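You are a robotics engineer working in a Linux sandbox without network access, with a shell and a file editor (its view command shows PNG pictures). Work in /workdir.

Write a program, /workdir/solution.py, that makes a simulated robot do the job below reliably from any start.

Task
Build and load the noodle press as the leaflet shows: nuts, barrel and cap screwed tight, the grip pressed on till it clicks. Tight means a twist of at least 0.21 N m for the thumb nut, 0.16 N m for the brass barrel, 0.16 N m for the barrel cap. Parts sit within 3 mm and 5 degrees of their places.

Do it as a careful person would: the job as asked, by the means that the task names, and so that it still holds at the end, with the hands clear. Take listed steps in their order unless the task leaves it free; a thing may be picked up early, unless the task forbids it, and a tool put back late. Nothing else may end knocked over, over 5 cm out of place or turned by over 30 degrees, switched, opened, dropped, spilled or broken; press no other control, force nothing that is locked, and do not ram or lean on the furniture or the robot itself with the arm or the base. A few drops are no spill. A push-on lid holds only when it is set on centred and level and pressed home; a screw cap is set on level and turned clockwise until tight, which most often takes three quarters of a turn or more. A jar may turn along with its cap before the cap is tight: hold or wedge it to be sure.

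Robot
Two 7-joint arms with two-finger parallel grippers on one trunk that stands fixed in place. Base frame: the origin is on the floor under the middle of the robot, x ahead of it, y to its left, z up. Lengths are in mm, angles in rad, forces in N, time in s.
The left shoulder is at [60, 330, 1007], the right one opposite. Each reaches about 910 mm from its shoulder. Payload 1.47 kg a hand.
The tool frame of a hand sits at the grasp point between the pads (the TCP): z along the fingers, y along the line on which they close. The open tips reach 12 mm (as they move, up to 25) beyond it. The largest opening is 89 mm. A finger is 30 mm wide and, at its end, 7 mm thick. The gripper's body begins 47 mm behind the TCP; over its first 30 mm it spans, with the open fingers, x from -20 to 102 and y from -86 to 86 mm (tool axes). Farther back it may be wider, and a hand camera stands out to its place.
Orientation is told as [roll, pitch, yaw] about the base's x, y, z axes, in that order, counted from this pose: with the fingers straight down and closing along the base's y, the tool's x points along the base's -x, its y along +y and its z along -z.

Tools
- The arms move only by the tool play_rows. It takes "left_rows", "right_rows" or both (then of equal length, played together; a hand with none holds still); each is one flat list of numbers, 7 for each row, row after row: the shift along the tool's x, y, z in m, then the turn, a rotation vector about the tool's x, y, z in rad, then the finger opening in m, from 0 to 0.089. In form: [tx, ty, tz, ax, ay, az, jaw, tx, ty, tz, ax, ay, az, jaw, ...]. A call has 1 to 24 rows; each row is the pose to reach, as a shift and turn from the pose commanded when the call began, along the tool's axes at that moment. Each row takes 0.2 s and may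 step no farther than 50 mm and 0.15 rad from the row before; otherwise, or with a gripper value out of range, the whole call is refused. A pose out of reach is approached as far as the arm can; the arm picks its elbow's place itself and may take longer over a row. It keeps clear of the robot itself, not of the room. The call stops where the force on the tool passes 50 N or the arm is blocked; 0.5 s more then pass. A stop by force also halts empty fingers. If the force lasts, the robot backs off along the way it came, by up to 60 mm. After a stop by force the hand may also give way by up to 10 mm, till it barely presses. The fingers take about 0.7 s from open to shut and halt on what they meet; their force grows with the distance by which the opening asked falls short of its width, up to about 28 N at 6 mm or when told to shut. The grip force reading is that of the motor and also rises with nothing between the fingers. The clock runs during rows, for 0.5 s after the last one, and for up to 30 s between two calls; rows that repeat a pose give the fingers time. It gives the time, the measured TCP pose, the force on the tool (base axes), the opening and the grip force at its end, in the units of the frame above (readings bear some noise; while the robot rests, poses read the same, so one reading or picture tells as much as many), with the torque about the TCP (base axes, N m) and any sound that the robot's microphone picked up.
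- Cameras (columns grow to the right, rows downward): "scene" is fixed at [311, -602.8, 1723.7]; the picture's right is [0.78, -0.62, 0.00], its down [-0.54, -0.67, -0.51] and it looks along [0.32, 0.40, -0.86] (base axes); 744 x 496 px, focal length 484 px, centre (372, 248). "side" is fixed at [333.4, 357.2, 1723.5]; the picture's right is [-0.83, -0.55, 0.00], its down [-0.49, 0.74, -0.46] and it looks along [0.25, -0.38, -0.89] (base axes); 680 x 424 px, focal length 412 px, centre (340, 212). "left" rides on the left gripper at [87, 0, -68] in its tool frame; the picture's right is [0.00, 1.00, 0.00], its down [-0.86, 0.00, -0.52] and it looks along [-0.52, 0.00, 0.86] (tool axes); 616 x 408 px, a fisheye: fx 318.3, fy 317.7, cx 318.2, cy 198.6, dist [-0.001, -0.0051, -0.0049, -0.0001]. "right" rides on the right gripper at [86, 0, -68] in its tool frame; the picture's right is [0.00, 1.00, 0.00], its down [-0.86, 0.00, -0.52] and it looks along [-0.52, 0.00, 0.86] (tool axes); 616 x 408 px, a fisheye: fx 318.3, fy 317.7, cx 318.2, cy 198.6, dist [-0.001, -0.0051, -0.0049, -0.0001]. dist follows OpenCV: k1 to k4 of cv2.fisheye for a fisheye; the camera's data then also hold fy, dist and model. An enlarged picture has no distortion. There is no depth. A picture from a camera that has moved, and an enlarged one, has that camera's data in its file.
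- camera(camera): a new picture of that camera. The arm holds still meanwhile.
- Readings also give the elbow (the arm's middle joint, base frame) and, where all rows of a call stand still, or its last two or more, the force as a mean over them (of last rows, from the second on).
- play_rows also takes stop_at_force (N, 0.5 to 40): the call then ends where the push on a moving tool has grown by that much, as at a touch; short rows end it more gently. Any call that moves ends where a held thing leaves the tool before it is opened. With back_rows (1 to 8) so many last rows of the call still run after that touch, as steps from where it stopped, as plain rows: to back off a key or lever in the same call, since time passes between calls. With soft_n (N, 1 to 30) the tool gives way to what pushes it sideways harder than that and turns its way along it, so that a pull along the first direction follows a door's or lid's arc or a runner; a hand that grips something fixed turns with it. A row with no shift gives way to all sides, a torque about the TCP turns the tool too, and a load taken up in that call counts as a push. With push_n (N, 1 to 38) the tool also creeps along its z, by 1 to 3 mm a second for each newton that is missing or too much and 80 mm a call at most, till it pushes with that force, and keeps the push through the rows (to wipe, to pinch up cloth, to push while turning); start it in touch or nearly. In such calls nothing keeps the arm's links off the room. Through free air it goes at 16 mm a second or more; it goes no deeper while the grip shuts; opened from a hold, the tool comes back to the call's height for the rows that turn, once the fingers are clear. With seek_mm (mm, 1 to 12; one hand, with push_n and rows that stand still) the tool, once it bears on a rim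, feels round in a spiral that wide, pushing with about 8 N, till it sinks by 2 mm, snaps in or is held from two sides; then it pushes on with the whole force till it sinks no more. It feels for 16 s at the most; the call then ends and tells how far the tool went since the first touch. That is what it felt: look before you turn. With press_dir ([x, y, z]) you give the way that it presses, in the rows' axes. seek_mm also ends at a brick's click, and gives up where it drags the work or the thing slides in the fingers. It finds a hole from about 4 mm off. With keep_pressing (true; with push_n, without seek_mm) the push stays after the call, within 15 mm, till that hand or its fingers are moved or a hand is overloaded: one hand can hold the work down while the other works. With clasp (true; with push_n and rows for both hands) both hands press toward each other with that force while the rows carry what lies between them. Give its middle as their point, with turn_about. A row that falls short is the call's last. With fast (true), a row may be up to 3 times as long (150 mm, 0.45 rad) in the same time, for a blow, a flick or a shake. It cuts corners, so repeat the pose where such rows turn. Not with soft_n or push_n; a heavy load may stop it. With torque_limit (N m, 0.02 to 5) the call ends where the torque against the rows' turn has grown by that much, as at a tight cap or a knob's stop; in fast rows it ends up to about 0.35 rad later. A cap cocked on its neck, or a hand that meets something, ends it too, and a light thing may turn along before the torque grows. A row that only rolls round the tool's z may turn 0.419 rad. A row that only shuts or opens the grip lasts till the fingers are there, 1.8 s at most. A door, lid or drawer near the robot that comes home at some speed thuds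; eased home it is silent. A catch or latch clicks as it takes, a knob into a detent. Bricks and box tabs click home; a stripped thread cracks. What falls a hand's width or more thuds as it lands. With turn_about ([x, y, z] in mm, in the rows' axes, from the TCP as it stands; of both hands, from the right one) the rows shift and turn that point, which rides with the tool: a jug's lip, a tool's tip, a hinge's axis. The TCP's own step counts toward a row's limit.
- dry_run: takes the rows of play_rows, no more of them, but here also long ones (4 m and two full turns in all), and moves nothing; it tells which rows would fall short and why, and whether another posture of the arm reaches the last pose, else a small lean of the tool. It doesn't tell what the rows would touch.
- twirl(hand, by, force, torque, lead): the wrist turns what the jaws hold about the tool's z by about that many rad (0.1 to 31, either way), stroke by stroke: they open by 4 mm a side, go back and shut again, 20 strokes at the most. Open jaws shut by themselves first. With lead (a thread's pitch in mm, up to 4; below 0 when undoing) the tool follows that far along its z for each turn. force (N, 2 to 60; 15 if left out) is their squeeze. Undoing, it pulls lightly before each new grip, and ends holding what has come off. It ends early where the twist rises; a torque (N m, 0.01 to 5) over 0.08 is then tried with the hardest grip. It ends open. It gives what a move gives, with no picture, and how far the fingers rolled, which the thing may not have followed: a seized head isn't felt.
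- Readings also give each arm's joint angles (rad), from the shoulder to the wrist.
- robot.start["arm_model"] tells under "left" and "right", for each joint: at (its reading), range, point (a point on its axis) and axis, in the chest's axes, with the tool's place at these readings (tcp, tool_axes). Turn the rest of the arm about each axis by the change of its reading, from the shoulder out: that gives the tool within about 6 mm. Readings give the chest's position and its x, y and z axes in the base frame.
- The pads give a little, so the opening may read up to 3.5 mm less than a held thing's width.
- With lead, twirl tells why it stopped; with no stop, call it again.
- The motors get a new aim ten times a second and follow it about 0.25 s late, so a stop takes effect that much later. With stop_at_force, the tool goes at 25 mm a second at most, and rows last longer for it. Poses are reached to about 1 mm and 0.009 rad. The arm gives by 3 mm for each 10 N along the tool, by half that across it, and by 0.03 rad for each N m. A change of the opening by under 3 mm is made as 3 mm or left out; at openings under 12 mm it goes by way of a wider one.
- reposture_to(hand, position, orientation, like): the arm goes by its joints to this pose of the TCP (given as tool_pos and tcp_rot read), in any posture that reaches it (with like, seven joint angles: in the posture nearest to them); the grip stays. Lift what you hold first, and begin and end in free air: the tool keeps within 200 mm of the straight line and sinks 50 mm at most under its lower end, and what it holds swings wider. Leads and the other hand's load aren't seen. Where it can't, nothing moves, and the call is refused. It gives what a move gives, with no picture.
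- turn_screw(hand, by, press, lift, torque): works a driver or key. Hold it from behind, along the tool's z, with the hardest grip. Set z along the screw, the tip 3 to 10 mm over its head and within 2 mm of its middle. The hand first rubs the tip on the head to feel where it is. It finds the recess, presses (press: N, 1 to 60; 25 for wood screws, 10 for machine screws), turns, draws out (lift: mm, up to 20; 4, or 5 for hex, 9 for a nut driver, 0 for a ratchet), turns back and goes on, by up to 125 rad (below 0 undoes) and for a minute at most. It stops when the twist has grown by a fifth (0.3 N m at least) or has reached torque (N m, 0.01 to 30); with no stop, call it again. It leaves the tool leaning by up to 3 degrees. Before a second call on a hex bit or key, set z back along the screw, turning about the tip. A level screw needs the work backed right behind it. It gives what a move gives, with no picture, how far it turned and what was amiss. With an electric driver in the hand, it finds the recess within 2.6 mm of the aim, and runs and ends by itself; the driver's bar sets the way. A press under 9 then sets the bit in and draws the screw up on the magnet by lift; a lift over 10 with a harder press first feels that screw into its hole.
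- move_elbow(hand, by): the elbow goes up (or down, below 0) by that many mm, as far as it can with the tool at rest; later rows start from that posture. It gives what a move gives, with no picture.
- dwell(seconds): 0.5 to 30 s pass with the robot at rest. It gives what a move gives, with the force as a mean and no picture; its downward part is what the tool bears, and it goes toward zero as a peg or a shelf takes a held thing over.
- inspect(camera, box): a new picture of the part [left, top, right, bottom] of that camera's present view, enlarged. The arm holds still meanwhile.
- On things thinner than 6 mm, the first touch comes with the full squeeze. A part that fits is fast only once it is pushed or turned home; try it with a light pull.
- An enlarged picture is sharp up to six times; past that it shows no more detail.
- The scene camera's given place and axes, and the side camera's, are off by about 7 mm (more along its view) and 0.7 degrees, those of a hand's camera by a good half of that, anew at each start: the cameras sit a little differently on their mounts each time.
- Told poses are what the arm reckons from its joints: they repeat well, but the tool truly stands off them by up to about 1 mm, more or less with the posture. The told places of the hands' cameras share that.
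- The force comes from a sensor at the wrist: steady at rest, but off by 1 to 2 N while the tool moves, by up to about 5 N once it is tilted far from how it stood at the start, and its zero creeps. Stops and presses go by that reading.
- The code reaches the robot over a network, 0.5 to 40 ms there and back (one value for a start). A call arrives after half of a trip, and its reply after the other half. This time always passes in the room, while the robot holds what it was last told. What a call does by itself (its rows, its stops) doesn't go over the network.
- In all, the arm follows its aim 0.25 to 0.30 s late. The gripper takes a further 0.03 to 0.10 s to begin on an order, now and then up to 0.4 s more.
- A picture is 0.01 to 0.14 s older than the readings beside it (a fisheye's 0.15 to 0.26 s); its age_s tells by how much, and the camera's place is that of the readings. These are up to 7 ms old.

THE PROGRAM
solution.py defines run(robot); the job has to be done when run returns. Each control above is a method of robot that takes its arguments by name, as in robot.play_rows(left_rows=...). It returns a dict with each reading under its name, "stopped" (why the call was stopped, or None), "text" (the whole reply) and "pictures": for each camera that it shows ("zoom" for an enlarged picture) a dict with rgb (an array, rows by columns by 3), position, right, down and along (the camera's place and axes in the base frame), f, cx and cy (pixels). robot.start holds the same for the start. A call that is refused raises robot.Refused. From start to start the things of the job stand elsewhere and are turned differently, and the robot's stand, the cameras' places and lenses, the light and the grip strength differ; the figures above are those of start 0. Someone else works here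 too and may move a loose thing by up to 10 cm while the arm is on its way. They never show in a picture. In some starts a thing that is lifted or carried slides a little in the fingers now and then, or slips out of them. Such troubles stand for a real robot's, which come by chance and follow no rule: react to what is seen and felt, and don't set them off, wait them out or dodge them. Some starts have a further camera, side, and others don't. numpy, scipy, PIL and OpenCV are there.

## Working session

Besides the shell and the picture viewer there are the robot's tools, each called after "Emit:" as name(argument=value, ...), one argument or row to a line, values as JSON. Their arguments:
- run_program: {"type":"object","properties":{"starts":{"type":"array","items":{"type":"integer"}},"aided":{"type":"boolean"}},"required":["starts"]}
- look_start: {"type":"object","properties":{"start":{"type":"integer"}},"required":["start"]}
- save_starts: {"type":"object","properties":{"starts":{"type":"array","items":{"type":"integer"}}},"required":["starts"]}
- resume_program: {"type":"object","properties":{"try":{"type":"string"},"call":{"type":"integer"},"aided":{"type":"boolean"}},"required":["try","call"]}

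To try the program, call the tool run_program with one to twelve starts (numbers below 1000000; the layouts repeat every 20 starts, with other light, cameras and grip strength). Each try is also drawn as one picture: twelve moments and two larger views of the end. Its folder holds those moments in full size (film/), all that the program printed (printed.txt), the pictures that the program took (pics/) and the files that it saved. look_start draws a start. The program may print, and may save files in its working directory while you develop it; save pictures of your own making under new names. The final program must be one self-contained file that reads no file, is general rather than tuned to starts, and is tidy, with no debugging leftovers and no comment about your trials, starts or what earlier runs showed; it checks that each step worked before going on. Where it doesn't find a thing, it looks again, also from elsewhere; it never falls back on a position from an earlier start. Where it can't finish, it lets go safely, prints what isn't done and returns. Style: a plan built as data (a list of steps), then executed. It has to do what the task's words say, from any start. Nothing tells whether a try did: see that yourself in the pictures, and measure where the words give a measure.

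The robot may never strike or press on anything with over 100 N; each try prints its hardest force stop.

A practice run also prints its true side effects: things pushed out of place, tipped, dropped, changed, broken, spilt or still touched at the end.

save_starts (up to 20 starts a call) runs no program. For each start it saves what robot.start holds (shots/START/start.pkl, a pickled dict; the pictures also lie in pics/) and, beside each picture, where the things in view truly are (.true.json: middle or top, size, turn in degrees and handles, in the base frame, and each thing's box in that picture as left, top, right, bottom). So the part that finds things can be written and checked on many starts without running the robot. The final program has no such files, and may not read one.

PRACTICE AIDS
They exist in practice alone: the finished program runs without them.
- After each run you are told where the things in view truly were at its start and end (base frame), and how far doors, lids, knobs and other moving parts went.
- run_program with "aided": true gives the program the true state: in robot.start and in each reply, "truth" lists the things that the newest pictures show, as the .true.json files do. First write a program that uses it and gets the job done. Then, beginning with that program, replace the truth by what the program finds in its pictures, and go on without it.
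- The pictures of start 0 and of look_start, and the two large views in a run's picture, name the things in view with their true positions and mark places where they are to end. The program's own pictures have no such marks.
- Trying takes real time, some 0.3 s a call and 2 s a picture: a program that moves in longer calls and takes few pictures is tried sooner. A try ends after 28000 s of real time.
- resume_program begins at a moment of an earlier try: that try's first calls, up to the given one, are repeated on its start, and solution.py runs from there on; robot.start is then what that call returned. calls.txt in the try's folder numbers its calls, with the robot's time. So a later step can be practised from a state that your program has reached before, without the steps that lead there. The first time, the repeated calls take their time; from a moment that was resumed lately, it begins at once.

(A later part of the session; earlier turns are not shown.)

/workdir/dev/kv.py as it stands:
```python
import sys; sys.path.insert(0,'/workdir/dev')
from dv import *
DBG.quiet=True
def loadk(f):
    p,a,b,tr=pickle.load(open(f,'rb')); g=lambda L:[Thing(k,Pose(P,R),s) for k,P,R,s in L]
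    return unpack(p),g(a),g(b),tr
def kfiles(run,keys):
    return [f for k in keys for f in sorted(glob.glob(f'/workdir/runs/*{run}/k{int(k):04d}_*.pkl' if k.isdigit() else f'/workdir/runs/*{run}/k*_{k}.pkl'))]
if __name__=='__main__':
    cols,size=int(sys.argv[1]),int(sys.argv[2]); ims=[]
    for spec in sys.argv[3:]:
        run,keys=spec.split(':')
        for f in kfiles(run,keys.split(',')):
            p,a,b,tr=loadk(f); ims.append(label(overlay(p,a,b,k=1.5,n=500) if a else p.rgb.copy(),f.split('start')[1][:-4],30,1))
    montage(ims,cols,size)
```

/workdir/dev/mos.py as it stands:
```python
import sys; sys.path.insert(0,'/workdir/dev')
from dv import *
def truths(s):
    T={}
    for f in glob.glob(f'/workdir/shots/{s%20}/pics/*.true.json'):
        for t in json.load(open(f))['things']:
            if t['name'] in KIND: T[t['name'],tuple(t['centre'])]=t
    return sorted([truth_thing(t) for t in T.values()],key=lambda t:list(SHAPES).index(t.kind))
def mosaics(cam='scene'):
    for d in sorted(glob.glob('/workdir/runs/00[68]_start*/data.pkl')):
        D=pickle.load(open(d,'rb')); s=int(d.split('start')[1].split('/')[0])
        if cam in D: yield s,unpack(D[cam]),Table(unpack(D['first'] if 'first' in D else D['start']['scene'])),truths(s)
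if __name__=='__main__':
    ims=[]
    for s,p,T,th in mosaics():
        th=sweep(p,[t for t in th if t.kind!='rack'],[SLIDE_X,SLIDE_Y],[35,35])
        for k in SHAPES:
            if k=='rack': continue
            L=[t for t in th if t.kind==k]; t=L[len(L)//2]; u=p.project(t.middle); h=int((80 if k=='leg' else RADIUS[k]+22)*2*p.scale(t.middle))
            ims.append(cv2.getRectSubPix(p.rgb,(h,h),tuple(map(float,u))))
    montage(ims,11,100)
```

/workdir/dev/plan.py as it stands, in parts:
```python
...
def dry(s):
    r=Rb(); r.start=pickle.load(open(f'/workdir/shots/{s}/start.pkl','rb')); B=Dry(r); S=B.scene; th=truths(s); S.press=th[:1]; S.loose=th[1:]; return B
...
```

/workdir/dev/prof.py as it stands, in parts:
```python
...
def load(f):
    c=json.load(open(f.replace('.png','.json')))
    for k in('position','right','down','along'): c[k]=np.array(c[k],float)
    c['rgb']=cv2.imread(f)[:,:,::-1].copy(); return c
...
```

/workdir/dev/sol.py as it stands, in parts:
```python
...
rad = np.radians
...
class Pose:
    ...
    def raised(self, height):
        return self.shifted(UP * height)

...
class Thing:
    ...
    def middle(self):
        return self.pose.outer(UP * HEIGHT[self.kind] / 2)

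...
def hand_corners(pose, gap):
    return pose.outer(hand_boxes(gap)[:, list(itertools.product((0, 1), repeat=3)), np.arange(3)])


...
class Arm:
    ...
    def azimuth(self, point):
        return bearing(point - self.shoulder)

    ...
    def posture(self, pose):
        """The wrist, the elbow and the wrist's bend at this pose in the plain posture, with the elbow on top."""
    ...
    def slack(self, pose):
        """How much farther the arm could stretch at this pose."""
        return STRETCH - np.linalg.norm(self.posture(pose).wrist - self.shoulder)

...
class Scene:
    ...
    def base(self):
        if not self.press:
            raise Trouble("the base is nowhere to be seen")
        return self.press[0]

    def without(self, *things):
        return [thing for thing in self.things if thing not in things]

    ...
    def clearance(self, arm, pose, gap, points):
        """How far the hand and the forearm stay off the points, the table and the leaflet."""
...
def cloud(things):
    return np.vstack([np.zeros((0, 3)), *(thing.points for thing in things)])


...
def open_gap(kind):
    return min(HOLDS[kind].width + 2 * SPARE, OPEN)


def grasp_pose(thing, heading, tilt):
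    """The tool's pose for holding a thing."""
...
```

```bash
cd /workdir; grep -n -A45 "draw near" runs/024_start114/log.txt | head -60 | cut -c1-220; echo; echo =====; grep -n -B22 -A30 "TROUBLE the right arm" runs/024_start117/log.txt | cut -c1-220; echo ====; head -30 runs/024_start102/log.txt | cut -c1-200
```

```text
473:[656 1090s] draw near 37 79 [-11.22  48.61   0.  ]
474-[657 1095s]   travel right [ 538. -655.  780.] joints [ 0.07  0.79 -0.79  1.74  0.69  0.92 -1.25] off [-0.7 -0.5 -0.4]
475-[659 1100s]    > play_rows the right wrist leant on something, up to 16 N
476-[659 1100s]   pushed [ -0.31 -14.3    9.28] [  3.8 -10.8   2.9]
477-[660 1101s]    > play_rows the right wrist leant on something, up to 16 N
478-[660 1101s]   missed [-2.82 -6.07  3.69] [ 0.01 -0.01 -0.  ] None [-0.4 -2.8  8.5]
479-[661 1102s]    > play_rows the right wrist leant on something, up to 14 N
480-[662 1106s]    > play_rows the right wrist leant on something, up to 14 N
481-[662 1106s]   missed [ 0.51 -7.06  2.8 ] [ 0.   -0.01 -0.01] None [ 1.   0.1 -0.5]
482-[663 1108s]   travel right [ 494. -480. 1061.] joints [ 0.88 -0.18 -1.12  1.85 -0.16  1.37  0.13] off [ 0.1 -0.2 -0.4]
483-[664 1108s]   update base [  8.  -20.5] 0.59
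484-[665 1108s]   press [-0.68 -1.01] 0.49 -112.4 (belief-truth [-1.1  2.4 -0. ] z[740.0, 858.0] yaw 128.0 tilt 0)
485-[665 1108s] press on [-30.   0.] slack -29.910394328182747
486-[666 1113s]   travel right [ 501. -502. 1050.] joints [ 0.79 -0.04 -1.14  1.82 -0.04  1.34  0.56] off [0.6 0.1 0.4]
487-[670 1124s]   missed [ -5.04  -0.26 -18.99] [0. 0. 0.] None [-0.9  0.9  1.8]
488-[671 1125s]   missed [ -5.22  -0.12 -18.9 ] [0. 0. 0.] None [-0.9  1.   1.7]
489-[674 1129s] TROUBLE the left arm did not arrive: it fell short
490:[678 1136s] draw near 35 76 [-14.62  45.14   0.  ]
491-[681 1145s]    > reposture_to 
492-[682 1150s]   travel right [ 549. -651.  780.] joints [ 0.02  0.78 -0.73  1.71  0.64  0.92 -1.29] off [ 0.2  0.8 -0.8]
493-[684 1154s]    > play_rows the right wrist leant on something, up to 17 N
494-[684 1154s]   pushed [  4.01 -11.73   9.98] [ 6.6 -7.8  4.6]
495-[685 1156s]    > play_rows the right wrist leant on something, up to 16 N
496-[685 1156s]   missed [-1.62 -4.51  3.31] [ 0.01 -0.   -0.  ] None [ 2.5 -2.7  5.9]
497-[686 1157s]    > play_rows the right wrist leant on something, up to 16 N
498-[687 1161s]    > play_rows the right wrist leant on something, up to 12 N
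499-[687 1161s]   missed [-2.24 -6.55  3.6 ] [-0.   -0.01 -0.01] None [ 0.7 -0.2 -0.4]
500-[688 1163s]   travel right [ 494. -480. 1061.] joints [ 0.75 -0.14 -1.02  1.85 -0.12  1.37  0.1 ] off [ 0.1 -0.3 -0.1]
501-[689 1163s]   update base [  8.3 -20.3] 0.59
502-[690 1163s]   press [-0.42 -0.59] 0.51 -112.0 (belief-truth [-1.1  2.5 -0. ] z[740.0, 858.0] yaw 128.0 tilt 0)
503-[690 1163s] press on [-30.   0.] slack -29.404398466220414
504-[691 1168s]   travel right [ 502. -500. 1050.] joints [ 0.67 -0.03 -1.03  1.82 -0.02  1.34  0.54] off [ 0.5 -0.3 -0.3]
505-[695 1179s]   missed [ -4.76  -0.5  -18.73] [-0.  0. -0.] None [-0.6  1.1  1.7]
506-[696 1180s]   missed [ -4.47  -0.14 -18.77] [-0.  0. -0.] None [-0.5  1.1  1.8]
507-[699 1184s] TROUBLE the left arm did not arrive: it fell short
508:[703 1191s] draw near 34 74 [-10.73  46.39   0.  ]
509-[706 1199s]    > reposture_to 
510-[707 1204s]   travel right [ 537. -653.  780.] joints [ 0.01  0.74 -0.71  1.75  0.6   0.88 -1.2 ] off [-1.  -0.6  0.1]
511-[709 1208s]    > play_rows the right wrist leant on something, up to 16 N
512-[709 1208s]   pushed [  1.58 -13.89   8.18] [  4.2 -10.9   1.5]
513-[710 1210s]    > play_rows the right wrist leant on something, up to 15 N
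514-[710 1210s]   missed [-2.11 -6.11  3.4 ] [ 0.01 -0.01 -0.  ] None [ 0.1 -4.1  5. ]
515-[711 1211s]    > play_rows the right wrist leant on something, up to 14 N
516-[712 1215s]    > play_rows the right wrist leant on something, up to 13 N
517-[712 1215s]   missed [-0.67 -7.09  1.8 ] [-0.  0. -0.] None [ 0.8 -0.2  0. ]
518-[713 1216s]   travel right [ 495. -480. 1061.] joints [ 0.63 -0.1  -0.91  1.84 -0.09  1.36  0.07] off [ 1.1  0.1 -0.7]
519-[714 1216s]   update base [  5.6 -19.1] 0.59
520-[715 1216s]   press [-0.43 -0.8 ] 0.51 -112.5 (belief-truth [-1.4  2.4 -0. ] z[740.0, 858.0] yaw 128.0 tilt 0)
521-[715 1216s] press on [-30.   0.] slack -28.008114134547668
522-[716 1221s]   travel right [ 501. -500. 1050.] joints [ 0.56 -0.04 -0.91  1.83 -0.03  1.34  0.55] off [-0.1  0.   0.3]
523-[720 1233s]   missed [ -3.93  -0.55 -17.15] [ 0. -0.  0.] None [-0.4  1.   1.5]
524-[721 1234s]   missed [ -3.8   -0.15 -17.05] [-0. -0.  0.] None [-0.7  1.   1.8]
525-[724 1238s] TROUBLE the left arm did not arrive: it fell short
526:[728 1245s] draw near 33 71 [-14.05  43.29   0.  ]
527-[731 1257s]   travel right [ 549. -648.  780.] joints [-0.03  0.74 -0.65  1.73  0.56  0.87 -1.23] off [-0.1  1.5 -0.7]
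528-[733 1261s]    > play_rows the right wrist leant on something, up to 17 N
529-[733 1261s]   pushed [  1.25 -12.32   8.78] [ 5.8 -7.8  4. ]
530-[734 1263s]    > play_rows the right wrist leant on something, up to 16 N
531-[734 1263s]   missed [-3.48 -3.83  3.22] [ 0.01 -0.01 -0.01] None [-0.3 -3.4  3.6]
532-[735 1264s]    > play_rows the right wrist leant on something, up to 15 N

=====
187-[173 274s]   update die [-1.  -0.1] 0.78
188-[173 274s]   update nut [-0.9  0.3] 0.83
189-[174 274s]   press [0.01 0.06] 0.58 -137.9 (belief-truth [-0.6  0.3  0. ] z[740.0, 858.0] yaw -138.0 tilt 0)
190-[175 274s]   hold yoke gap 66.1 (belief-truth [ 0.1  0.8 -0.4] z[882.0, 903.0] yaw -137.0 tilt 0)
191-[180 283s]   lower: above 4.6 aside [ 0.58 -0.12] push [ 0.  -0.1 -0.1] False
192-[181 285s]   lower: above -0.1 aside [ 1.18 -0.22] push [-0.3 -0.1  1.3] True
193-[181 285s]   rests at [ 0.95  0.75 90.9 ] short -0.1
194-[184 288s]   press [ 0.68 -0.09] 0.57 -138.2 (belief-truth [0.1 0.2 0. ] z[740.0, 858.0] yaw -138.0 tilt 0)
195-[185 288s]   confirm yoke [ 0.28 -1.19] 0.56 (belief-truth [-0.9  0.8  0. ] z[831.0, 851.0] yaw -138.0 tilt 0)
196-[185 288s] ==== step 5
197-[185 288s] pick nut right cost 0 swing, tilt [0. 0.]
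198-[186 293s]   travel right [ 504. -311.  869.] joints [-0.71  0.07  0.76  2.28 -0.07  0.81  0.06] off [-0.4  0.3 -0.6]
199-[187 293s]   update base [-1.1 -0.4] 0.52
200-[187 293s]   update nut [0.1 0. ] 0.66
201-[187 293s]   update nut [0.3 0.1] 0.73
202-[188 293s]   measure nut [-0.2 -0.2] 0.65 (belief-truth [-0.6  0.   0. ] z[740.0, 756.0] yaw -8.0 tilt 0)
203-[189 296s]   travel right [ 504. -311.  787.] joints [-0.62  0.3   0.65  2.33 -0.32  0.6   0.24] off [ 0.1  0.5 -0. ]
204-[190 296s]   measure nut [-0.1 -0.1] 0.74 (belief-truth [-0.7 -0.1  0. ] z[740.0, 756.0] yaw -8.0 tilt 0)
205-[192 299s]   grasp nut gap 29.0 grip 27.7 force [-0.2  0.1  0.3] off [-0.02  0.19  0.47]
206-[194 301s]   hold nut gap 29.0 (belief-truth [-0.9 -0.2  0.5] z[775.0, 792.0] yaw -8.0 tilt 0)
207-[195 302s]    > play_rows stopped in row 5 (right hand): the held thing left the tool; the commanded pose is now the measured one
208-[195 302s]   missed [  1.2  -61.85  28.8 ] [ 0.01  0.01 -0.14] stopped in row 5 (right hand): the held thing left the tool; the commanded pose is now the measured one [-0.3  0.5  0.2]
209:[195 302s] TROUBLE the right arm did not arrive: stopped in row 5 (right hand): the held thing left the tool; the commanded pose is now the measured one
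210-[205 312s] found nut [ 506. -325.  748.] 0 0.80
211-[205 312s] pick nut right cost 0 swing, tilt [0. 0.]
212-[207 327s]   travel right [ 506. -325.  869.] joints [-0.66  0.07  0.67  2.27 -0.06  0.81  0.05] off [ 0.4 -0.6  0. ]
213-[208 327s]   update base [ 0.7 -0. ] 0.54
214-[208 327s]   update plunger [ 0.8 -0. ] 0.59
215-[208 327s]   update nut [ 0.3 -0.2] 0.66
216-[208 327s]   update nut [-0.5  6.8] 0.75
217-[209 327s]   examine nut 0.62 0.62 0 (belief-truth [0.2 0.2 0. ] z[740.0, 756.0] yaw -33.0 tilt 0)
218-[210 327s]   measure nut [-0.3 -0.3] 0.66 (belief-truth [0.1 0.2 0. ] z[740.0, 756.0] yaw -33.0 tilt 0)
219-[211 333s]   travel right [ 505. -319.  787.] joints [-0.62  0.29  0.63  2.33 -0.31  0.6   0.23] off [ 0.5 -0.5  0.2]
220-[212 333s]   measure nut [-0.4  0. ] 0.73 (belief-truth [-0.3  0.2  0. ] z[740.0, 756.0] yaw -33.0 tilt 0)
221-[214 336s]   grasp nut gap 29.7 grip 27.5 force [-0.1  0.1  0.4] off [-0.42 -0.13 -0.13]
222-[216 338s]   hold nut gap 29.7 (belief-truth [-0.5  0.   0.3] z[775.0, 791.0] yaw -33.0 tilt 0)
223-[217 340s]   travel right [ 483. -435.  915.] joints [-0.8  -0.06  0.55  2.26  0.04  0.93 -0.04] off [-0.  -0.3 -1. ]
224-[218 340s]   update base [0.6 0.6] 0.57
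225-[218 340s]   update die [ 0.7 -0.3] 0.73
226-[218 340s]   update cap [-0.6 -0.5] 0.68
227-[219 340s]   press [-0.39 -0.45] 0.59 -138.2 (belief-truth [-0.1 -0.1  0. ] z[740.0, 858.0] yaw -138.0 tilt 0)
228-[220 340s]   host tip [-0.4   0.26] 0.67
229-[221 340s]   hold nut gap 29.7 (belief-truth [-1.1 -0.1  0. ] z[885.0, 901.0] yaw -48.0 tilt 1)
230-[225 348s]   lower: above 4.3 aside [-0.19 -0.28] push [0.1 0.2 0.2] False
231-[226 350s]   lower: above 0.4 aside [0.11 0.22] push [-0.1  0.   0.4] True
232-[226 350s]   rests at [-36.54  62.6  111.4 ] short 0.4
233-[229 353s]   press [-0.07  0.1 ] 0.51 -138.1 (belief-truth [-0.2  0.   0. ] z[740.0, 858.0] yaw -138.0 tilt 0)
234-[230 353s]   confirm nut [0.02 0.03] 0.74 (belief-truth [-1.1 -0.3  0. ] z[851.0, 867.0] yaw -48.0 tilt 0)
235-[230 353s] screw nut right [  0. 280.]
236-[231 359s]   travel right [ 499. -438.  920.] joints [-0.71  0.    0.47  2.18 -0.01  0.96 -2.44] off [ 0.5  0.2 -0.5]
237-[232 359s]   update base [-0.4 -0. ] 0.58
238-[232 359s]   update plunger [-0.9  0.4] 0.77
239-[232 359s]   update die [-0.2  0.7] 0.75
====
[3 10s]    > reposture_to 
[6 19s]    > reposture_to 
[12 19s] found base [ 684. -143.  799.] 0 0.67
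[12 19s] found yoke [691.  72. 750.] 0 0.73
[12 19s] found rack [670. 259. 754.] 0 0.57
[12 19s] found leg [718. 268. 788.] 0 0.76 [669. 259. 788.] 0 0.74 [620. 251. 788.] 0 0.72
[12 19s] found cup [ 804. -331.  756.] 0 0.75
[12 19s] found barrel [ 614. -460.  767.] 94 0.74
[12 19s] found cap [ 835. -132.  748.] 0 0.79
[12 19s] found dough [ 801. -443.  757.] 0 0.90
[12 19s] found plunger [ 544. -298.  784.] 0 0.78
[12 19s] found die [552. -95. 748.] 0 0.68
[12 19s] found grip [ 662. -591.  756.] 0 0.73
[12 19s] found nut [556.  57. 748.] 0 0.87 [522. 256. 748.] 0 0.81 [550. 115. 748.] 0 0.80
[12 19s] pick cap right cost 166 swing, tilt [40. 30.]
[14 51s]   travel right [ 684. -143. 1028.] joints [ 0.06  0.76  0.52  0.83 -0.34  1.61 -2.31] off [-0.4  0.8  0.2]
[16 51s]   update base [-0.4  0.2] 0.59
[16 51s]   update yoke [0.4 0.3] 0.8
[16 51s]   update cup [-4.7  3. ] 0.7
[16 51s]   update cap [-3.3  1.1] 0.67
[16 51s]   update plunger [-0.7  2.5] 0.79
[18 54s]   travel right [ 672. -145.  928.] joints [-0.09  0.7   0.58  1.26 -0.37  1.28 -2.25] off [ 0.3 -0.   0.6]
[20 58s]   travel right [ 663. -148.  928.] joints [ 0.04  0.62  0.37  1.32 -0.23  1.24 -1.1 ] off [0.3 0.3 0.2]
[22 61s]   travel right [582. -79. 948.] joints [ 0.14  0.13  0.31  2.11 -0.09  0.46  0.06] off [-0.1  0.2 -0.2]
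[24 63s]   travel right [ 650. -225.  928.] joints [ 0.02  0.22  0.16  2.05 -0.09  0.44  0.07] off [-0.8 -0.8 -0.4]
[26 67s]   travel right [ 663. -148.  928.] joints [ 0.28  0.58  0.02  1.35 -0.01  1.21  1.23] off [-0.3 -0.   0.5]
[28 70s]   travel right [ 672. -145.  928.] joints [ 0.42  0.64 -0.19  1.27  0.12  1.24  2.38] off [ 0.4 -0.1 -0.4]
[29 70s] calibrated right on base [-2.74 -2.99 -1.76] [ 0.2  -0.35  0.26] miss 0.26 z 739.7 (belief-truth [-0.   0.1 -0.3] z[740.0, 858.0] yaw -90.0 tilt 0) [ 0.1  0.2 -0.1] [-0.  -0.1 -0.2] [ 0.2 -0.
[29 70s] TROUBLE the cap cannot be taken where it lies
[30 77s] ==== step 0
```

View /workdir/runs/024_start117/film.png

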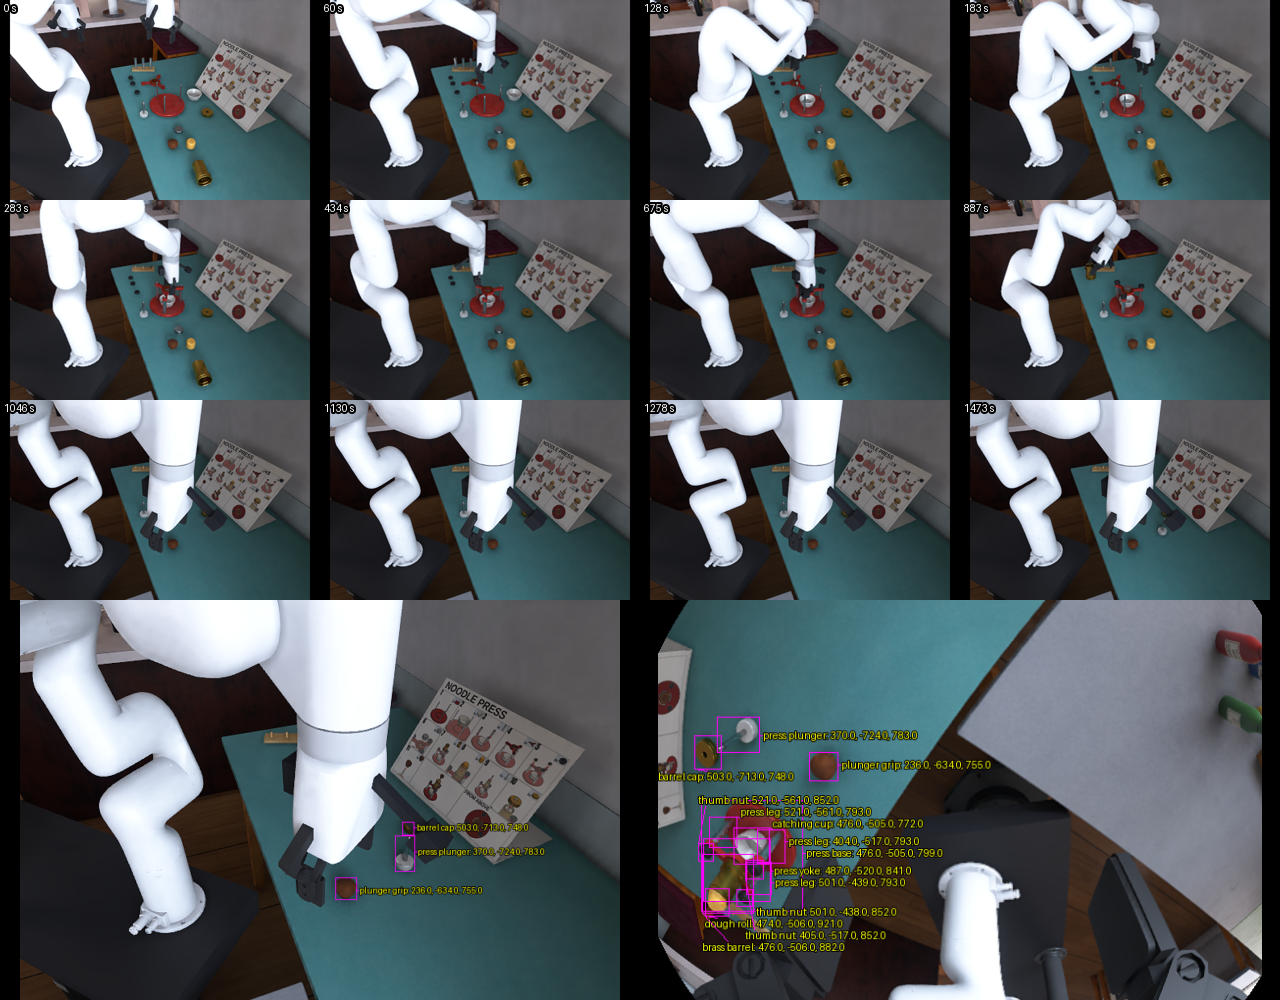

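```bash
cd /workdir; grep -n -B24 -A16 "TROUBLE the dough is nowhere" runs/024_start117/log.txt | grep -v "travel\|update" | cut -c1-200; echo; grep -A12 "grasp dough" runs/024_start117/log.txt | grep -v "update"| cut -c1-200; echo; grep -H "  gone" runs/01[4-9]*/log.txt runs/024*/log.txt | cut -c6-100 | awk '$5!=""' | head -50
```

```text
435-[576 1002s]   grasp dough gap 33.9 grip 1.7 force [-0.8  0.1  0.8] off [-0.55 -0.38 -0.44]
436-[579 1004s]   hold dough gap 33.9 (belief-truth [0.5 0.3 0.2] z[775.0, 810.0] yaw -19.0 tilt 0)
440-[582 1007s]   press [-0.13  0.26] 0.47 -140.9 (belief-truth [-1.2 -0.9 -0. ] z[740.0, 858.0] yaw -141.0 tilt 0)
441-[583 1007s]   host barrel [-0.81  0.05] 0.48
442-[585 1007s]   SLID dough [-5.71 -7.72 -0.07] 0.28 0.53
443-[585 1007s]   hold dough gap 33.9 (belief-truth [-7.3  2.1 -5.1] z[942.0, 977.0] yaw 20.0 tilt 0)
444-[590 1016s]   lower: above 5.3 aside [-0.65  0.19] push [-0.6  1.   1.5] False
445-[591 1018s]   lower: above 2.1 aside [-0.65  0.09] push [ 0.2  0.  -0.1] True
446-[592 1019s]   lower: above -0.5 aside [-0.35 -0.11] push [0.  0.1 0.1] True
447-[592 1019s]   rests at [ -0.75  -0.82 166.53] short -0.5
448-[595 1022s]   press [ 0.22 -0.07] 0.48 -140.9 (belief-truth [-1. -1. -0.] z[740.0, 858.0] yaw -141.0 tilt 0)
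449-[596 1022s]   confirm dough [-2.11  5.17] 0.13 (belief-truth [  0.2   0.1 -43.7] z[894.0, 949.0] yaw 20.0 tilt 28)
451-[598 1025s]   press [ 0.22 -0.1 ] 0.46 -140.9 (belief-truth [-0.7 -1.1 -0. ] z[740.0, 858.0] yaw -141.0 tilt 0)
452-[599 1025s]   confirm dough [-1.88  3.06] 0.11 (belief-truth [  0.4  -0.  -43.7] z[894.0, 949.0] yaw 20.0 tilt 28)
454-[601 1030s]   press [-0.29  0.19] 0.43 -140.9 (belief-truth [-1.  -0.9 -0. ] z[740.0, 858.0] yaw -141.0 tilt 0)
455-[602 1030s]   confirm dough [ 1.77 -5.43] 0.18 (belief-truth [  0.2   0.1 -43.7] z[894.0, 949.0] yaw 20.0 tilt 28)
457-[605 1037s]   press [-0.23 -0.14] 0.46 -140.6 (belief-truth [-1.3 -1.  -0. ] z[740.0, 858.0] yaw -141.0 tilt 0)
458-[606 1037s]   confirm dough [5.19 2.86] 0.13 (belief-truth [ -0.1  -0.  -43.7] z[894.0, 949.0] yaw 20.0 tilt 28)
459:[606 1037s] TROUBLE the dough is nowhere to be seen
460-[609 1046s]    > reposture_to 
461-[615 1046s] found dough
462-[623 1046s] found dough [ 394. -769.  758.] 90 0.46
463-[623 1046s] pick dough right cost 64 swing, tilt [-22.   0.]
467-[625 1064s]   gone dough
468-[625 1064s] TROUBLE the dough is not where it was
469-[633 1072s] found dough
470-[641 1072s] found dough
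472-[643 1087s] found dough
474-[645 1090s] found dough

[576 1002s]   grasp dough gap 33.9 grip 1.7 force [-0.8  0.1  0.8] off [-0.55 -0.38 -0.44]
[579 1004s]   hold dough gap 33.9 (belief-truth [0.5 0.3 0.2] z[775.0, 810.0] yaw -19.0 tilt 0)
[580 1007s]   travel right [ 457. -500.  989.] joints [-0.28 -0.13 -0.12  2.12 -0.02  1.16 -0.07] off [ 0.5  0.7 -0.7]
[582 1007s]   press [-0.13  0.26] 0.47 -140.9 (belief-truth [-1.2 -0.9 -0. ] z[740.0, 858.0] yaw -141.0 tilt 0)
[583 1007s]   host barrel [-0.81  0.05] 0.48
[585 1007s]   SLID dough [-5.71 -7.72 -0.07] 0.28 0.53
[585 1007s]   hold dough gap 33.9 (belief-truth [-7.3  2.1 -5.1] z[942.0, 977.0] yaw 20.0 tilt 0)
[590 1016s]   lower: above 5.3 aside [-0.65  0.19] push [-0.6  1.   1.5] False
[591 1018s]   lower: above 2.1 aside [-0.65  0.09] push [ 0.2  0.  -0.1] True
[592 1019s]   lower: above -0.5 aside [-0.35 -0.11] push [0.  0.1 0.1] True
[592 1019s]   rests at [ -0.75  -0.82 166.53] short -0.5

018_start61/log.txt:[143 256s]   gone yoke [ 747. -353.  750.] 0.73
018_start61/log.txt:[480 886s]   gone dough [ 484. -682.  757.] 0.73
018_start64/log.txt:[187 320s]   gone yoke [722. 172. 750.] 0.71
019_start86/log.txt:[58 134s]   gone cup [ 650. -397.  756.] 0.72
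019_start86/log.txt:[610 1097s]   gone plunger [ 855. -174.  784.] 0.72
019_start90/log.txt:[386 714s]   gone nut [659.  60. 748.] 0.74
019_start98/log.txt:[38 94s]   gone cup [ 672. -467.  756.] 0.67
024_start102/log.txt:[109 215s]   gone die [ 542. -102.  748.] 0.67
024_start114/log.txt:[388 691s]   gone die [ 165. -634.  748.] 0.70
024_start117/log.txt:[467 834s]   gone die [ 315. -680.  748.] 0.58
```

```bash
cd /workdir/dev; export OMP_NUM_THREADS=1; cat > m1.py <<'E'
from plan import *
for s,k in ((2,'cap'),(6,'dough'),(10,'die'),(19,'dough'),(15,'cap'),(16,'cup'),(8,'cup')):
    B=dry(s); S=B.scene; t=next(t for t in S.loose if t.kind==k); P=cloud(S.without(t)); print(s,k,t.middle.round(),S.base.middle.round())
    for arm in B.arms:
      for lim in (0,-7):
        R=[]
        for tilt in range(0,76,5):
            for h in range(-100,101,5):
                p=grasp_pose(t,arm.azimuth(t.middle)+rad(h),rad(tilt))
                if min(arm.slack(p),arm.slack(p.raised(60)))>lim:
                    Q=P[P[:,2]>hand_corners(p,open_gap(k))[...,2].min()-2]
                    R.append((round(min(S.clearance(arm,p.raised(z),open_gap(k),Q) for z in (0,30,65)),1),tilt,h,round(arm.slack(p)),round(arm.posture(p).bend,2)))
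        print('  ',arm.side,lim,sorted(R)[::-1][:3])
E
python - < m1.py
```

```text
2 cap [ 826. -140.  748.] [ 675. -150.  799.]
   right 0 [(3.7, 65, 55, 7, 1.04), (2.9, 30, 40, 13, 0.75), (2.9, 25, 40, 2, 0.86)]
   right -7 [(8.4, 60, 60, -4, 1.12), (7.2, 25, 45, -3, 0.96), (5.2, 65, 60, -5, 1.16)]
   left 0 []
   left -7 []
6 dough [850. -69. 757.] [671. -91. 799.]
   right 0 [(13.9, 40, 30, 6, 0.58), (13.7, 40, 35, 1, 0.68), (7.6, 45, 35, 6, 0.62)]
   right -7 [(15.3, 35, 30, -2, 0.7), (13.9, 40, 30, 6, 0.58), (13.7, 40, 35, 1, 0.68)]
   left 0 [(6.5, 55, 0, 1, 0.01), (2.4, 60, 0, 3, -0.13), (-3.4, 65, 0, 1, -0.24)]
   left -7 [(6.5, 55, 0, 1, 0.01), (6.5, 50, 0, -4, 0.19), (4.5, 50, -5, -5, 0.24)]
10 die [ 858. -104.  748.] [ 675. -150.  799.]
   right 0 [(23.7, 40, -35, 2, 0.67), (17.3, 45, -35, 6, 0.61), (16.8, 50, -30, 11, 0.49)]
   right -7 [(24.9, 35, -35, -6, 0.8), (23.7, 40, -35, 2, 0.67), (19.7, 45, 45, -7, 0.88)]
   left 0 []
   left -7 []
19 dough [ 880. -107.  757.] [ 677. -149.  799.]
   right 0 [(18.8, 65, 35, 1, 0.65), (17.9, 55, -30, 1, 0.52), (17.9, 50, -30, 0, 0.53)]
   right -7 [(27.7, 50, -35, -3, 0.64), (27.7, 45, -35, -7, 0.72), (26.3, 55, 40, -6, 0.75)]
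   left 0 []
   left -7 []
15 cap [ 890. -396.  748.] [704. -59. 799.]
   right 0 [(26.1, 55, 40, 2, 0.7), (26.1, 55, 35, 6, 0.59), (25.4, 50, 35, 5, 0.59)]
   right -7 [(30.0, 50, 45, -7, 0.85), (28.5, 50, 40, 0, 0.7), (26.7, 45, 40, -3, 0.74)]
   left 0 []
   left -7 []
16 cup [ 834. -201.  756.] [631. -40. 799.]
   right 0 [(30.0, 55, 55, 10, 0.95), (30.0, 50, 55, 9, 0.93), (30.0, 50, 50, 18, 0.82)]
   right -7 [(30.0, 55, 60, -1, 1.07), (30.0, 55, 55, 10, 0.95), (30.0, 50, 60, -2, 1.05)]
   left 0 []
   left -7 []
8 cup [ 865. -168.  756.] [ 675. -150.  799.]
   right 0 [(29.0, 35, 25, 8, 0.56), (24.2, 30, 20, 1, 0.66), (24.0, 40, 25, 14, 0.46)]
   right -7 [(30.0, 30, 25, -3, 0.73), (29.0, 35, 25, 8, 0.56), (24.2, 30, 20, 1, 0.66)]
   left 0 []
   left -7 []
```

```bash
cd /workdir/dev; export OMP_NUM_THREADS=1; python kv.py 4 380 024_start117:579,585,596,599; grep -h SLID ../runs/02[2-4]*/log.txt
```

```text
[165 301s]   SLID dough [-1.85 -0.02 -0.08] 0.39 0.61
[168 281s]   SLID dough [-5.93 -3.44 -0.01] 0.23 0.45
[183 305s]   SLID plunger [-4.37] 0.47 0.67
[148 274s]   SLID cap [0.32] 0.5 0.88
[192 341s]   SLID nut [-0.49  0.59 -0.  ] 0.53 0.78
[648 1100s]   SLID plunger [-21.41] 0.12 0.62
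[524 897s]   SLID dough [-6.57] 0.19 0.47
[46 86s]   SLID cup [-8.41] 0.15 0.46
[126 200s]   SLID leg [7.5] 0.26 0.54
[131 204s]   SLID leg [-3.64] 0.21 0.48
[145 218s]   SLID leg [-5.73] 0.27 0.42
[507 890s]   SLID barrel [-3.26] 0.16 0.5
[526 916s]   SLID barrel [-2.66] 0.24 0.37
[585 1007s]   SLID dough [-5.71 -7.72 -0.07] 0.28 0.53
```

View /tmp/a.png

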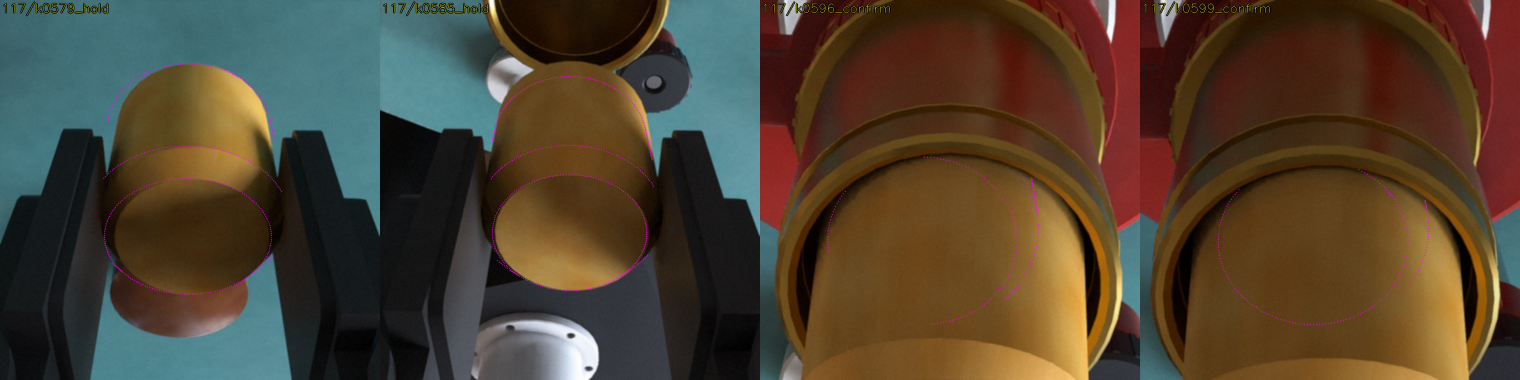

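```bash
cd /workdir; grep -H -A1 SLID runs/02[2-4]*/log.txt | grep -v '^--' | sed 's/.*start//; s/log.txt//' | cut -c1-150; echo; cd dev; python - <<'E'
import pickle,numpy as np
np.set_printoptions(precision=2,suppress=True,linewidth=220)
try:
    R=pickle.load(open('/tmp/h1.pkl','rb')); print(len(R))
    for n,k,t,o in R:
        if np.linalg.norm(t)>2.2: print(n,k,t,'|',o[0,[0,2,3,4]],o[1,[0,2,3,4]],o[2,[0,2,3,4]])
except Exception as e: print(e)
E
```

```text
19/:[165 301s]   SLID dough [-1.85 -0.02 -0.08] 0.39 0.61
19/-[165 301s]   hold dough gap 34.0 (belief-truth [-0.1  0.  -1.8] z[800.0, 835.0] yaw -112.0 tilt 0)
2/:[168 281s]   SLID dough [-5.93 -3.44 -0.01] 0.23 0.45
2/-[168 281s]   hold dough gap 34.1 (belief-truth [-3.1  0.4 -5.6] z[800.0, 835.0] yaw -126.0 tilt 0)
2/:[183 305s]   SLID plunger [-4.37] 0.47 0.67
2/-[183 305s]   hold plunger gap 10.8 (belief-truth [-1.6 -0.1 -4.6] z[800.0, 888.0] yaw 138.0 tilt 1)
5/:[148 274s]   SLID cap [0.32] 0.5 0.88
5/-[148 274s]   hold cap gap 51.7 (belief-truth [-0.4  2.9  0.5] z[797.0, 813.0] yaw -120.0 tilt 0)
102/:[192 341s]   SLID nut [-0.49  0.59 -0.  ] 0.53 0.78
102/-[192 341s]   hold nut gap 30.0 (belief-truth [-0.2  0.3  0.2] z[885.0, 902.0] yaw -75.0 tilt 1)
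108/:[648 1100s]   SLID plunger [-21.41] 0.12 0.62
108/-[648 1100s]   hold plunger gap 8.0 (belief-truth [ 0.  -0.5  0.7] z[753.0, 841.0] yaw -82.0 tilt 0)
114/:[524 897s]   SLID dough [-6.57] 0.19 0.47
114/-[524 897s]   hold dough gap 34.9 (belief-truth [-1.5  0.3 -1.5] z[938.0, 974.0] yaw 83.0 tilt 0)
117/:[46 86s]   SLID cup [-8.41] 0.15 0.46
117/-[46 86s]   hold cup gap 80.8 (belief-truth [0.7 0.9 0.5] z[765.0, 799.0] yaw 140.0 tilt 2)
117/:[126 200s]   SLID leg [7.5] 0.26 0.54
117/-[126 200s]   hold leg gap 16.8 (belief-truth [-6.8 -0.8 -2.2] z[784.0, 859.0] yaw -153.0 tilt 0)
117/:[131 204s]   SLID leg [-3.64] 0.21 0.48
117/-[131 204s]   hold leg gap 16.8 (belief-truth [-6.6  2.4 -3.3] z[884.0, 959.0] yaw -178.0 tilt 1)
117/:[145 218s]   SLID leg [-5.73] 0.27 0.42
117/-[145 218s]   hold leg gap 16.4 (belief-truth [-5.8  2.4 -9.1] z[886.0, 962.0] yaw -177.0 tilt 2)
117/:[507 890s]   SLID barrel [-3.26] 0.16 0.5
117/-[507 890s]   hold barrel gap 48.6 (belief-truth [ 1.4 -0.9 -0.3] z[766.0, 842.0] yaw -36.0 tilt 1)
117/:[526 916s]   SLID barrel [-2.66] 0.24 0.37
117/-[526 916s]   hold barrel gap 48.6 (belief-truth [-0.4  0.4 -0.2] z[883.0, 958.0] yaw -69.0 tilt 0)
117/:[585 1007s]   SLID dough [-5.71 -7.72 -0.07] 0.28 0.53
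117/-[585 1007s]   hold dough gap 33.9 (belief-truth [-7.3  2.1 -5.1] z[942.0, 977.0] yaw 20.0 tilt 0)

359
80/k0134 leg [ -0.73  -0.01 -17.  ] | [-0.17 -0.18 -0.21  0.24] [ -0.38 -17.4   -0.15   0.76] [ -0.6  -18.14   0.05   0.67]
80/k0139 leg [ -0.92   0.78 -16.54] | [-0.22 -0.1  -0.26  0.24] [ -0.14 -16.67  -0.24   0.83] [ -0.13 -16.67  -0.24   0.83]
80/k0155 leg [ -0.58   0.64 -16.49] | [-0.06  0.21 -0.19  0.25] [ -0.13 -16.32  -0.12   0.84] [ -0.13 -16.33  -0.12   0.84]
80/k0173 leg [ -1.2    0.01 -15.09] | [-0.24  0.69 -0.69  0.27] [ -0.54 -15.06  -0.18   0.86] [ -0.54 -15.05  -0.19   0.86]
80/k0192 leg [ -3.91   0.53 -12.99] | [-0.15  0.25 -0.64  0.23] [ 0.95 -5.18  0.81  0.34] [ -4.72 -17.13  -0.66   0.5 ]
80/k0200 leg [ -4.13   0.28 -13.09] | [-0.25  1.32 -1.38  0.27] [ 0.66 -5.94  0.68  0.34] [ -3.92 -15.37  -0.57   0.59]
80/k0208 leg [ -3.82   0.11 -13.1 ] | [-1.06 -0.51 -1.46  0.2 ] [ 1.19 -5.62  1.06  0.39] [ -3.92 -14.85  -1.34   0.6 ]
80/k0216 leg [ -4.28  -0.36 -13.31] | [-0.53 -0.88 -0.5   0.19] [ 1.47 -5.45  1.55  0.33] [ -4.42 -15.41  -1.81   0.59]
80/k0224 leg [ -4.69  -0.29 -12.69] | [-0.42 -1.04 -0.25  0.2 ] [ -0.45 -10.33   1.21   0.51] [ -4.02 -13.95  -2.36   0.68]
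86/k0073 cup [-1.72  0.9  -6.2 ] | [-0.47 -0.86 -1.07  0.14] [-0.27 -6.16  0.3   0.59] [-1.5  -6.68  0.08  0.41]
86/k0085 cup [-1.98  0.81 -6.5 ] | [ 0.58 -0.04 -0.13  0.17] [-0.34 -6.14  0.64  0.59] [-2.16 -7.43  0.16  0.5 ]
86/k0101 cup [-2.25 -0.16 -3.5 ] | [-0.18 -0.08 -0.22  0.34] [-0.13 -0.03 -0.2   0.34] [-1.21 -3.49  0.32  0.57]
86/k0117 cup [-2.1   0.17 -3.1 ] | [ 0.01  0.79 -0.62  0.31] [-1.54 -3.63 -0.78  0.51] [-1.15 -2.87  0.18  0.5 ]
86/k0562 barrel [-0.5   0.34 -3.12] | [ 0.28 -0.07  0.2   0.28] [-0.85 -2.59 -0.09  0.37] [ 0.31 -3.12 -2.29  0.54]
88/k0521 barrel [-0.6  -0.47 -2.71] | [ 0.36 -0.19  0.21  0.25] [-0.13 -4.3   0.76  0.36] [-0.7  -2.67 -1.61  0.52]
90/k0076 cup [-2.25  0.03 -0.3 ] | [-0.26 -0.5  -0.44  0.32] [-0.26 -0.5  -0.44  0.32] [-2.45 -1.39  0.07  0.52]
90/k0622 dough [ 32.35   0.93 -30.25] | [-0.21 -0.02 -0.06  0.09] [-0.12  1.32  0.89  0.11] [-1.6  -1.02  2.32  0.11]
90/k0687 cap [-2.42  0.3   0.1 ] | [-1.47 -0.84  0.4   0.77] [-1.47 -0.84  0.4   0.77] [-1.49 -0.86  0.38  0.77]
92/k0078 cup [-2.07 -1.29 -0.2 ] | [-0.33 -0.31  0.41  0.49] [ 0.15 -1.43  2.02  0.59] [ 0.18 -1.36  2.14  0.59]
92/k0239 nut [0.66 0.14 2.2 ] | [0.51 0.38 0.67 0.13] [-0.92  1.62 -0.75  0.6 ] [-2.57  0.19 -1.81  0.67]
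95/k0036 cup [-0.16 -0.29 -4.1 ] | [-0.16 -0.15  0.02  0.15] [-0.48 -5.85 -0.49  0.47] [-0.51 -5.88 -0.52  0.46]
95/k0040 cup [-0.12  0.46 -4.3 ] | [-0.45  0.02 -0.05  0.19] [-0.34 -5.79  0.16  0.53] [-0.3  -5.74  0.2   0.53]
95/k0052 cup [ 0.48 -0.29 -4.  ] | [ 0.15  0.05 -0.15  0.14] [-0.3  -4.92  0.26  0.47] [-0.6  -5.39  0.07  0.53]
95/k0067 cup [ 0.47 -0.26 -2.3 ] | [-0.14 -0.51 -0.49  0.21] [-0.26 -3.84  0.25  0.54] [-0.29 -3.86  0.23  0.54]
95/k0115 leg [-0.3  -0.41 -2.2 ] | [-1.47 -2.89  0.93  0.8 ] [-0.72 -1.83  0.33  0.73] [ -8.44 -14.72   3.98   0.47]
96/k0189 nut [1.05 0.43 3.1 ] | [-0.15 -0.07  0.73  0.14] [0.55 3.11 0.19 0.59] [-1.81  1.14 -1.46  0.7 ]
96/k0379 nut [-4.27  0.19 -0.  ] | [-0.97 -0.63 -2.05  0.43] [0.1  5.18 2.08 0.39] [-5.96 -5.87 -1.06  0.68]
96/k0384 nut [-4.05  0.58  0.1 ] | [0.28 0.33 0.06 0.46] [0.51 5.02 1.65 0.43] [-3.55 -3.09  6.38  0.6 ]
96/k0397 nut [-4.51  0.55  0.5 ] | [0.95 1.23 2.33 0.28] [0.04 5.46 0.53 0.42] [-4.49 -3.44  4.82  0.65]
98/k0511 barrel [-2.69  0.24  0.4 ] | [-0.22  0.33 -0.69  0.33] [0.04 0.99 0.33 0.32] [-1.99  0.3   0.71  0.53]
99/k0076 cup [-2.21  0.6  -0.4 ] | [0.44 0.38 0.37 0.53] [0.44 0.38 0.37 0.53] [0.45 0.39 0.37 0.52]
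```

```bash
cd /workdir/dev; python - <<'E'
import pickle,numpy as np,collections
np.set_printoptions(precision=2,suppress=True,linewidth=220)
R=pickle.load(open('/tmp/h1.pkl','rb')); D=collections.defaultdict(list)
for n,k,t,o in R:
    if np.linalg.norm(t)<2.7: D[k].append(np.r_[t,o[0,4]])
for k,v in D.items(): v=np.array(v); print(k,len(v),v.mean(0),v.std(0),v[:,3].min().round(2))
E
cd ..; grep -h "cup" runs/019_start90/log.txt | grep -v update | head -14 | cut -c1-150; awk -F'[][ ]' '$2>=119 && $2<=160' runs/024_start117/log.txt | grep -v "update\|travel" | cut -c1-150
```

```text
cup 34 [-0.6  -0.03 -0.14  0.49] [0.79 0.59 0.52 0.1 ] 0.21
leg 70 [0.1  0.16 0.02 0.69] [0.91 0.42 0.44 0.14] 0.32
cap 21 [-0.2   0.14 -0.07  0.77] [0.91 0.57 0.37 0.09] 0.5
yoke 21 [0.   0.14 0.02 0.65] [0.71 0.58 0.41 0.06] 0.56
nut 63 [-0.33  0.2   0.14  0.59] [0.85 0.47 0.55 0.14] 0.13
die 18 [-0.63  0.04  0.12  0.84] [0.81 0.51 0.25 0.13] 0.37
barrel 45 [-0.34  0.14 -0.08  0.62] [0.67 0.5  0.47 0.08] 0.46
dough 24 [0.11 0.2  0.02 0.46] [0.76 0.64 0.42 0.12] 0.13
plunger 16 [-0.34  0.12  0.04  0.73] [0.63 0.61 0.34 0.03] 0.68
grip 23 [0.34 0.08 0.14 0.79] [0.57 0.46 0.35 0.13] 0.56
[6 0s] found cup [ 727. -481.  756.] 0.57
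[62 133s] pick cup right cost 17 swing, tilt [0. 0.]
[65 140s]   measure cup [-0.5  0. ] 0.72 (belief-truth [ 2.3 -0.9 -0.4] z[740.0, 771.0] yaw 20.0 tilt 0)
[67 143s]   measure cup [0.2 0.2] 0.52 (belief-truth [ 2.6 -0.7 -0.4] z[740.0, 771.0] yaw 20.0 tilt 0)
[69 146s]   grasp cup gap 81.2 grip 27.7 force [-0.3  0.1  0.2] off [ 0.28  0.15 -0.25]
[72 149s]   hold cup gap 81.2 [0.43 0.27 0.28] 0.9 q 0.40 [0.43 0.27 0.28] 0.9 q 0.40 col 0.97 (belief-truth [1.6 0.1 0.7] z[800.0, 831.0] yaw 20.0 ti
[76 154s]   hold cup gap 81.2 [-0.31  0.02 -0.07] 0.2 q 0.27 [-2.14  0.37 -1.01] 0.3 q 0.45 col 0.99 (belief-truth [0.8 2.1 0.3] z[884.0, 916.0] yaw 1
[84 170s]   confirm cup [ 0.8  -0.91] 0.73 [0.99 1.  ] (belief-truth [ 0.3  1.6 -0.4] z[756.0, 787.0] yaw 100.0 tilt 0)
[120 193s]   measure leg [-1.  0.] 0.35 (belief-truth [-5.5 -0.4 -9.5] z[750.0, 825.0] yaw -155.0 tilt 0)
[122 196s]   measure leg [-2.2 -0.8] 0.32 (belief-truth [-7.7 -1.2 -9.5] z[750.0, 825.0] yaw -155.0 tilt 0)
[124 199s]   grasp leg gap 16.8 grip 27.7 force [-0.3  0.1  0.4] off [-0.34 -0.31 -0.51]
[126 200s]   SLID leg [7.5] 0.26 0.54
[126 200s]   hold leg gap 16.8 (belief-truth [-6.8 -0.8 -2.2] z[784.0, 859.0] yaw -153.0 tilt 0)
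[129 204s]   press [-0.44 -0.16] 0.57 -137.7 (belief-truth [0.  0.1 0. ] z[740.0, 858.0] yaw -138.0 tilt 0)
[130 204s]   host tip [-0.38  0.35] 0.58
[131 204s]   SLID leg [-3.64] 0.21 0.48
[131 204s]   hold leg gap 16.8 (belief-truth [-6.6  2.4 -3.3] z[884.0, 959.0] yaw -178.0 tilt 1)
[136 213s]   lower: above 98.5 aside [-0.16  0.12] push [0.  0.3 0.8] True
[137 214s]   lower: above 98.6 aside [0.44 0.22] push [-0.2  0.1  0.8] True
[138 215s]   lower: above 98.5 aside [0.64 0.22] push [0.2 0.2 0.6] True
[138 215s]   rests at [-36.41 -61.95 114.46] short 98.5
[139 215s]   stuck (belief-truth [-6.2  2.2 -3. ] z[858.0, 933.0] yaw -177.0 tilt 2)
[143 218s]   press [-0.69 -0.34] 0.54 -137.8 (belief-truth [-0.2  0.   0. ] z[740.0, 858.0] yaw -138.0 tilt 0)
[144 218s]   host tip [0.05 0.35] 0.61
[145 218s]   SLID leg [-5.73] 0.27 0.42
[145 218s]   hold leg gap 16.4 (belief-truth [-5.8  2.4 -9.1] z[886.0, 962.0] yaw -177.0 tilt 2)
[150 226s]   lower: above 92.4 aside [ 0.36 -0.94] push [-0.2  0.1  0.4] True
[151 227s]   lower: above 92.4 aside [ 0.36 -0.44] push [-0.2  0.5  0.7] True
[152 228s]   lower: above 92.3 aside [ 0.46 -0.54] push [0.  0.3 0.4] True
[152 228s]   rests at [-35.63 -62.06 108.33] short 92.3
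[153 238s]    > play_rows the right tool went since the first touch: [-7.5, 2.9, -80.1]
[154 239s]   lower: above 4.5 aside [0.7 0. ] push [-0.1  0.2  0.6] False
[155 242s]   lower: above -8.6 aside [ 0.  -0.4] push [ 2.8 -1.2 -0.9] False
[155 242s]   sought; rests at [-42.27 -65.56   7.43] short -8.6
[158 246s]   press [0.11 0.08] 0.53 -137.6 (belief-truth [-0.1  0.1  0. ] z[740.0, 858.0] yaw -138.0 tilt 0)
[159 246s]   confirm leg [-1.28  0.18] 0.7 (belief-truth [ 0.6 -0.   0.5] z[756.0, 831.0] yaw -177.0 tilt 0)
[159 246s] ==== step 4
[159 246s] pick yoke right cost 1 swing, tilt [9. 0.]
```

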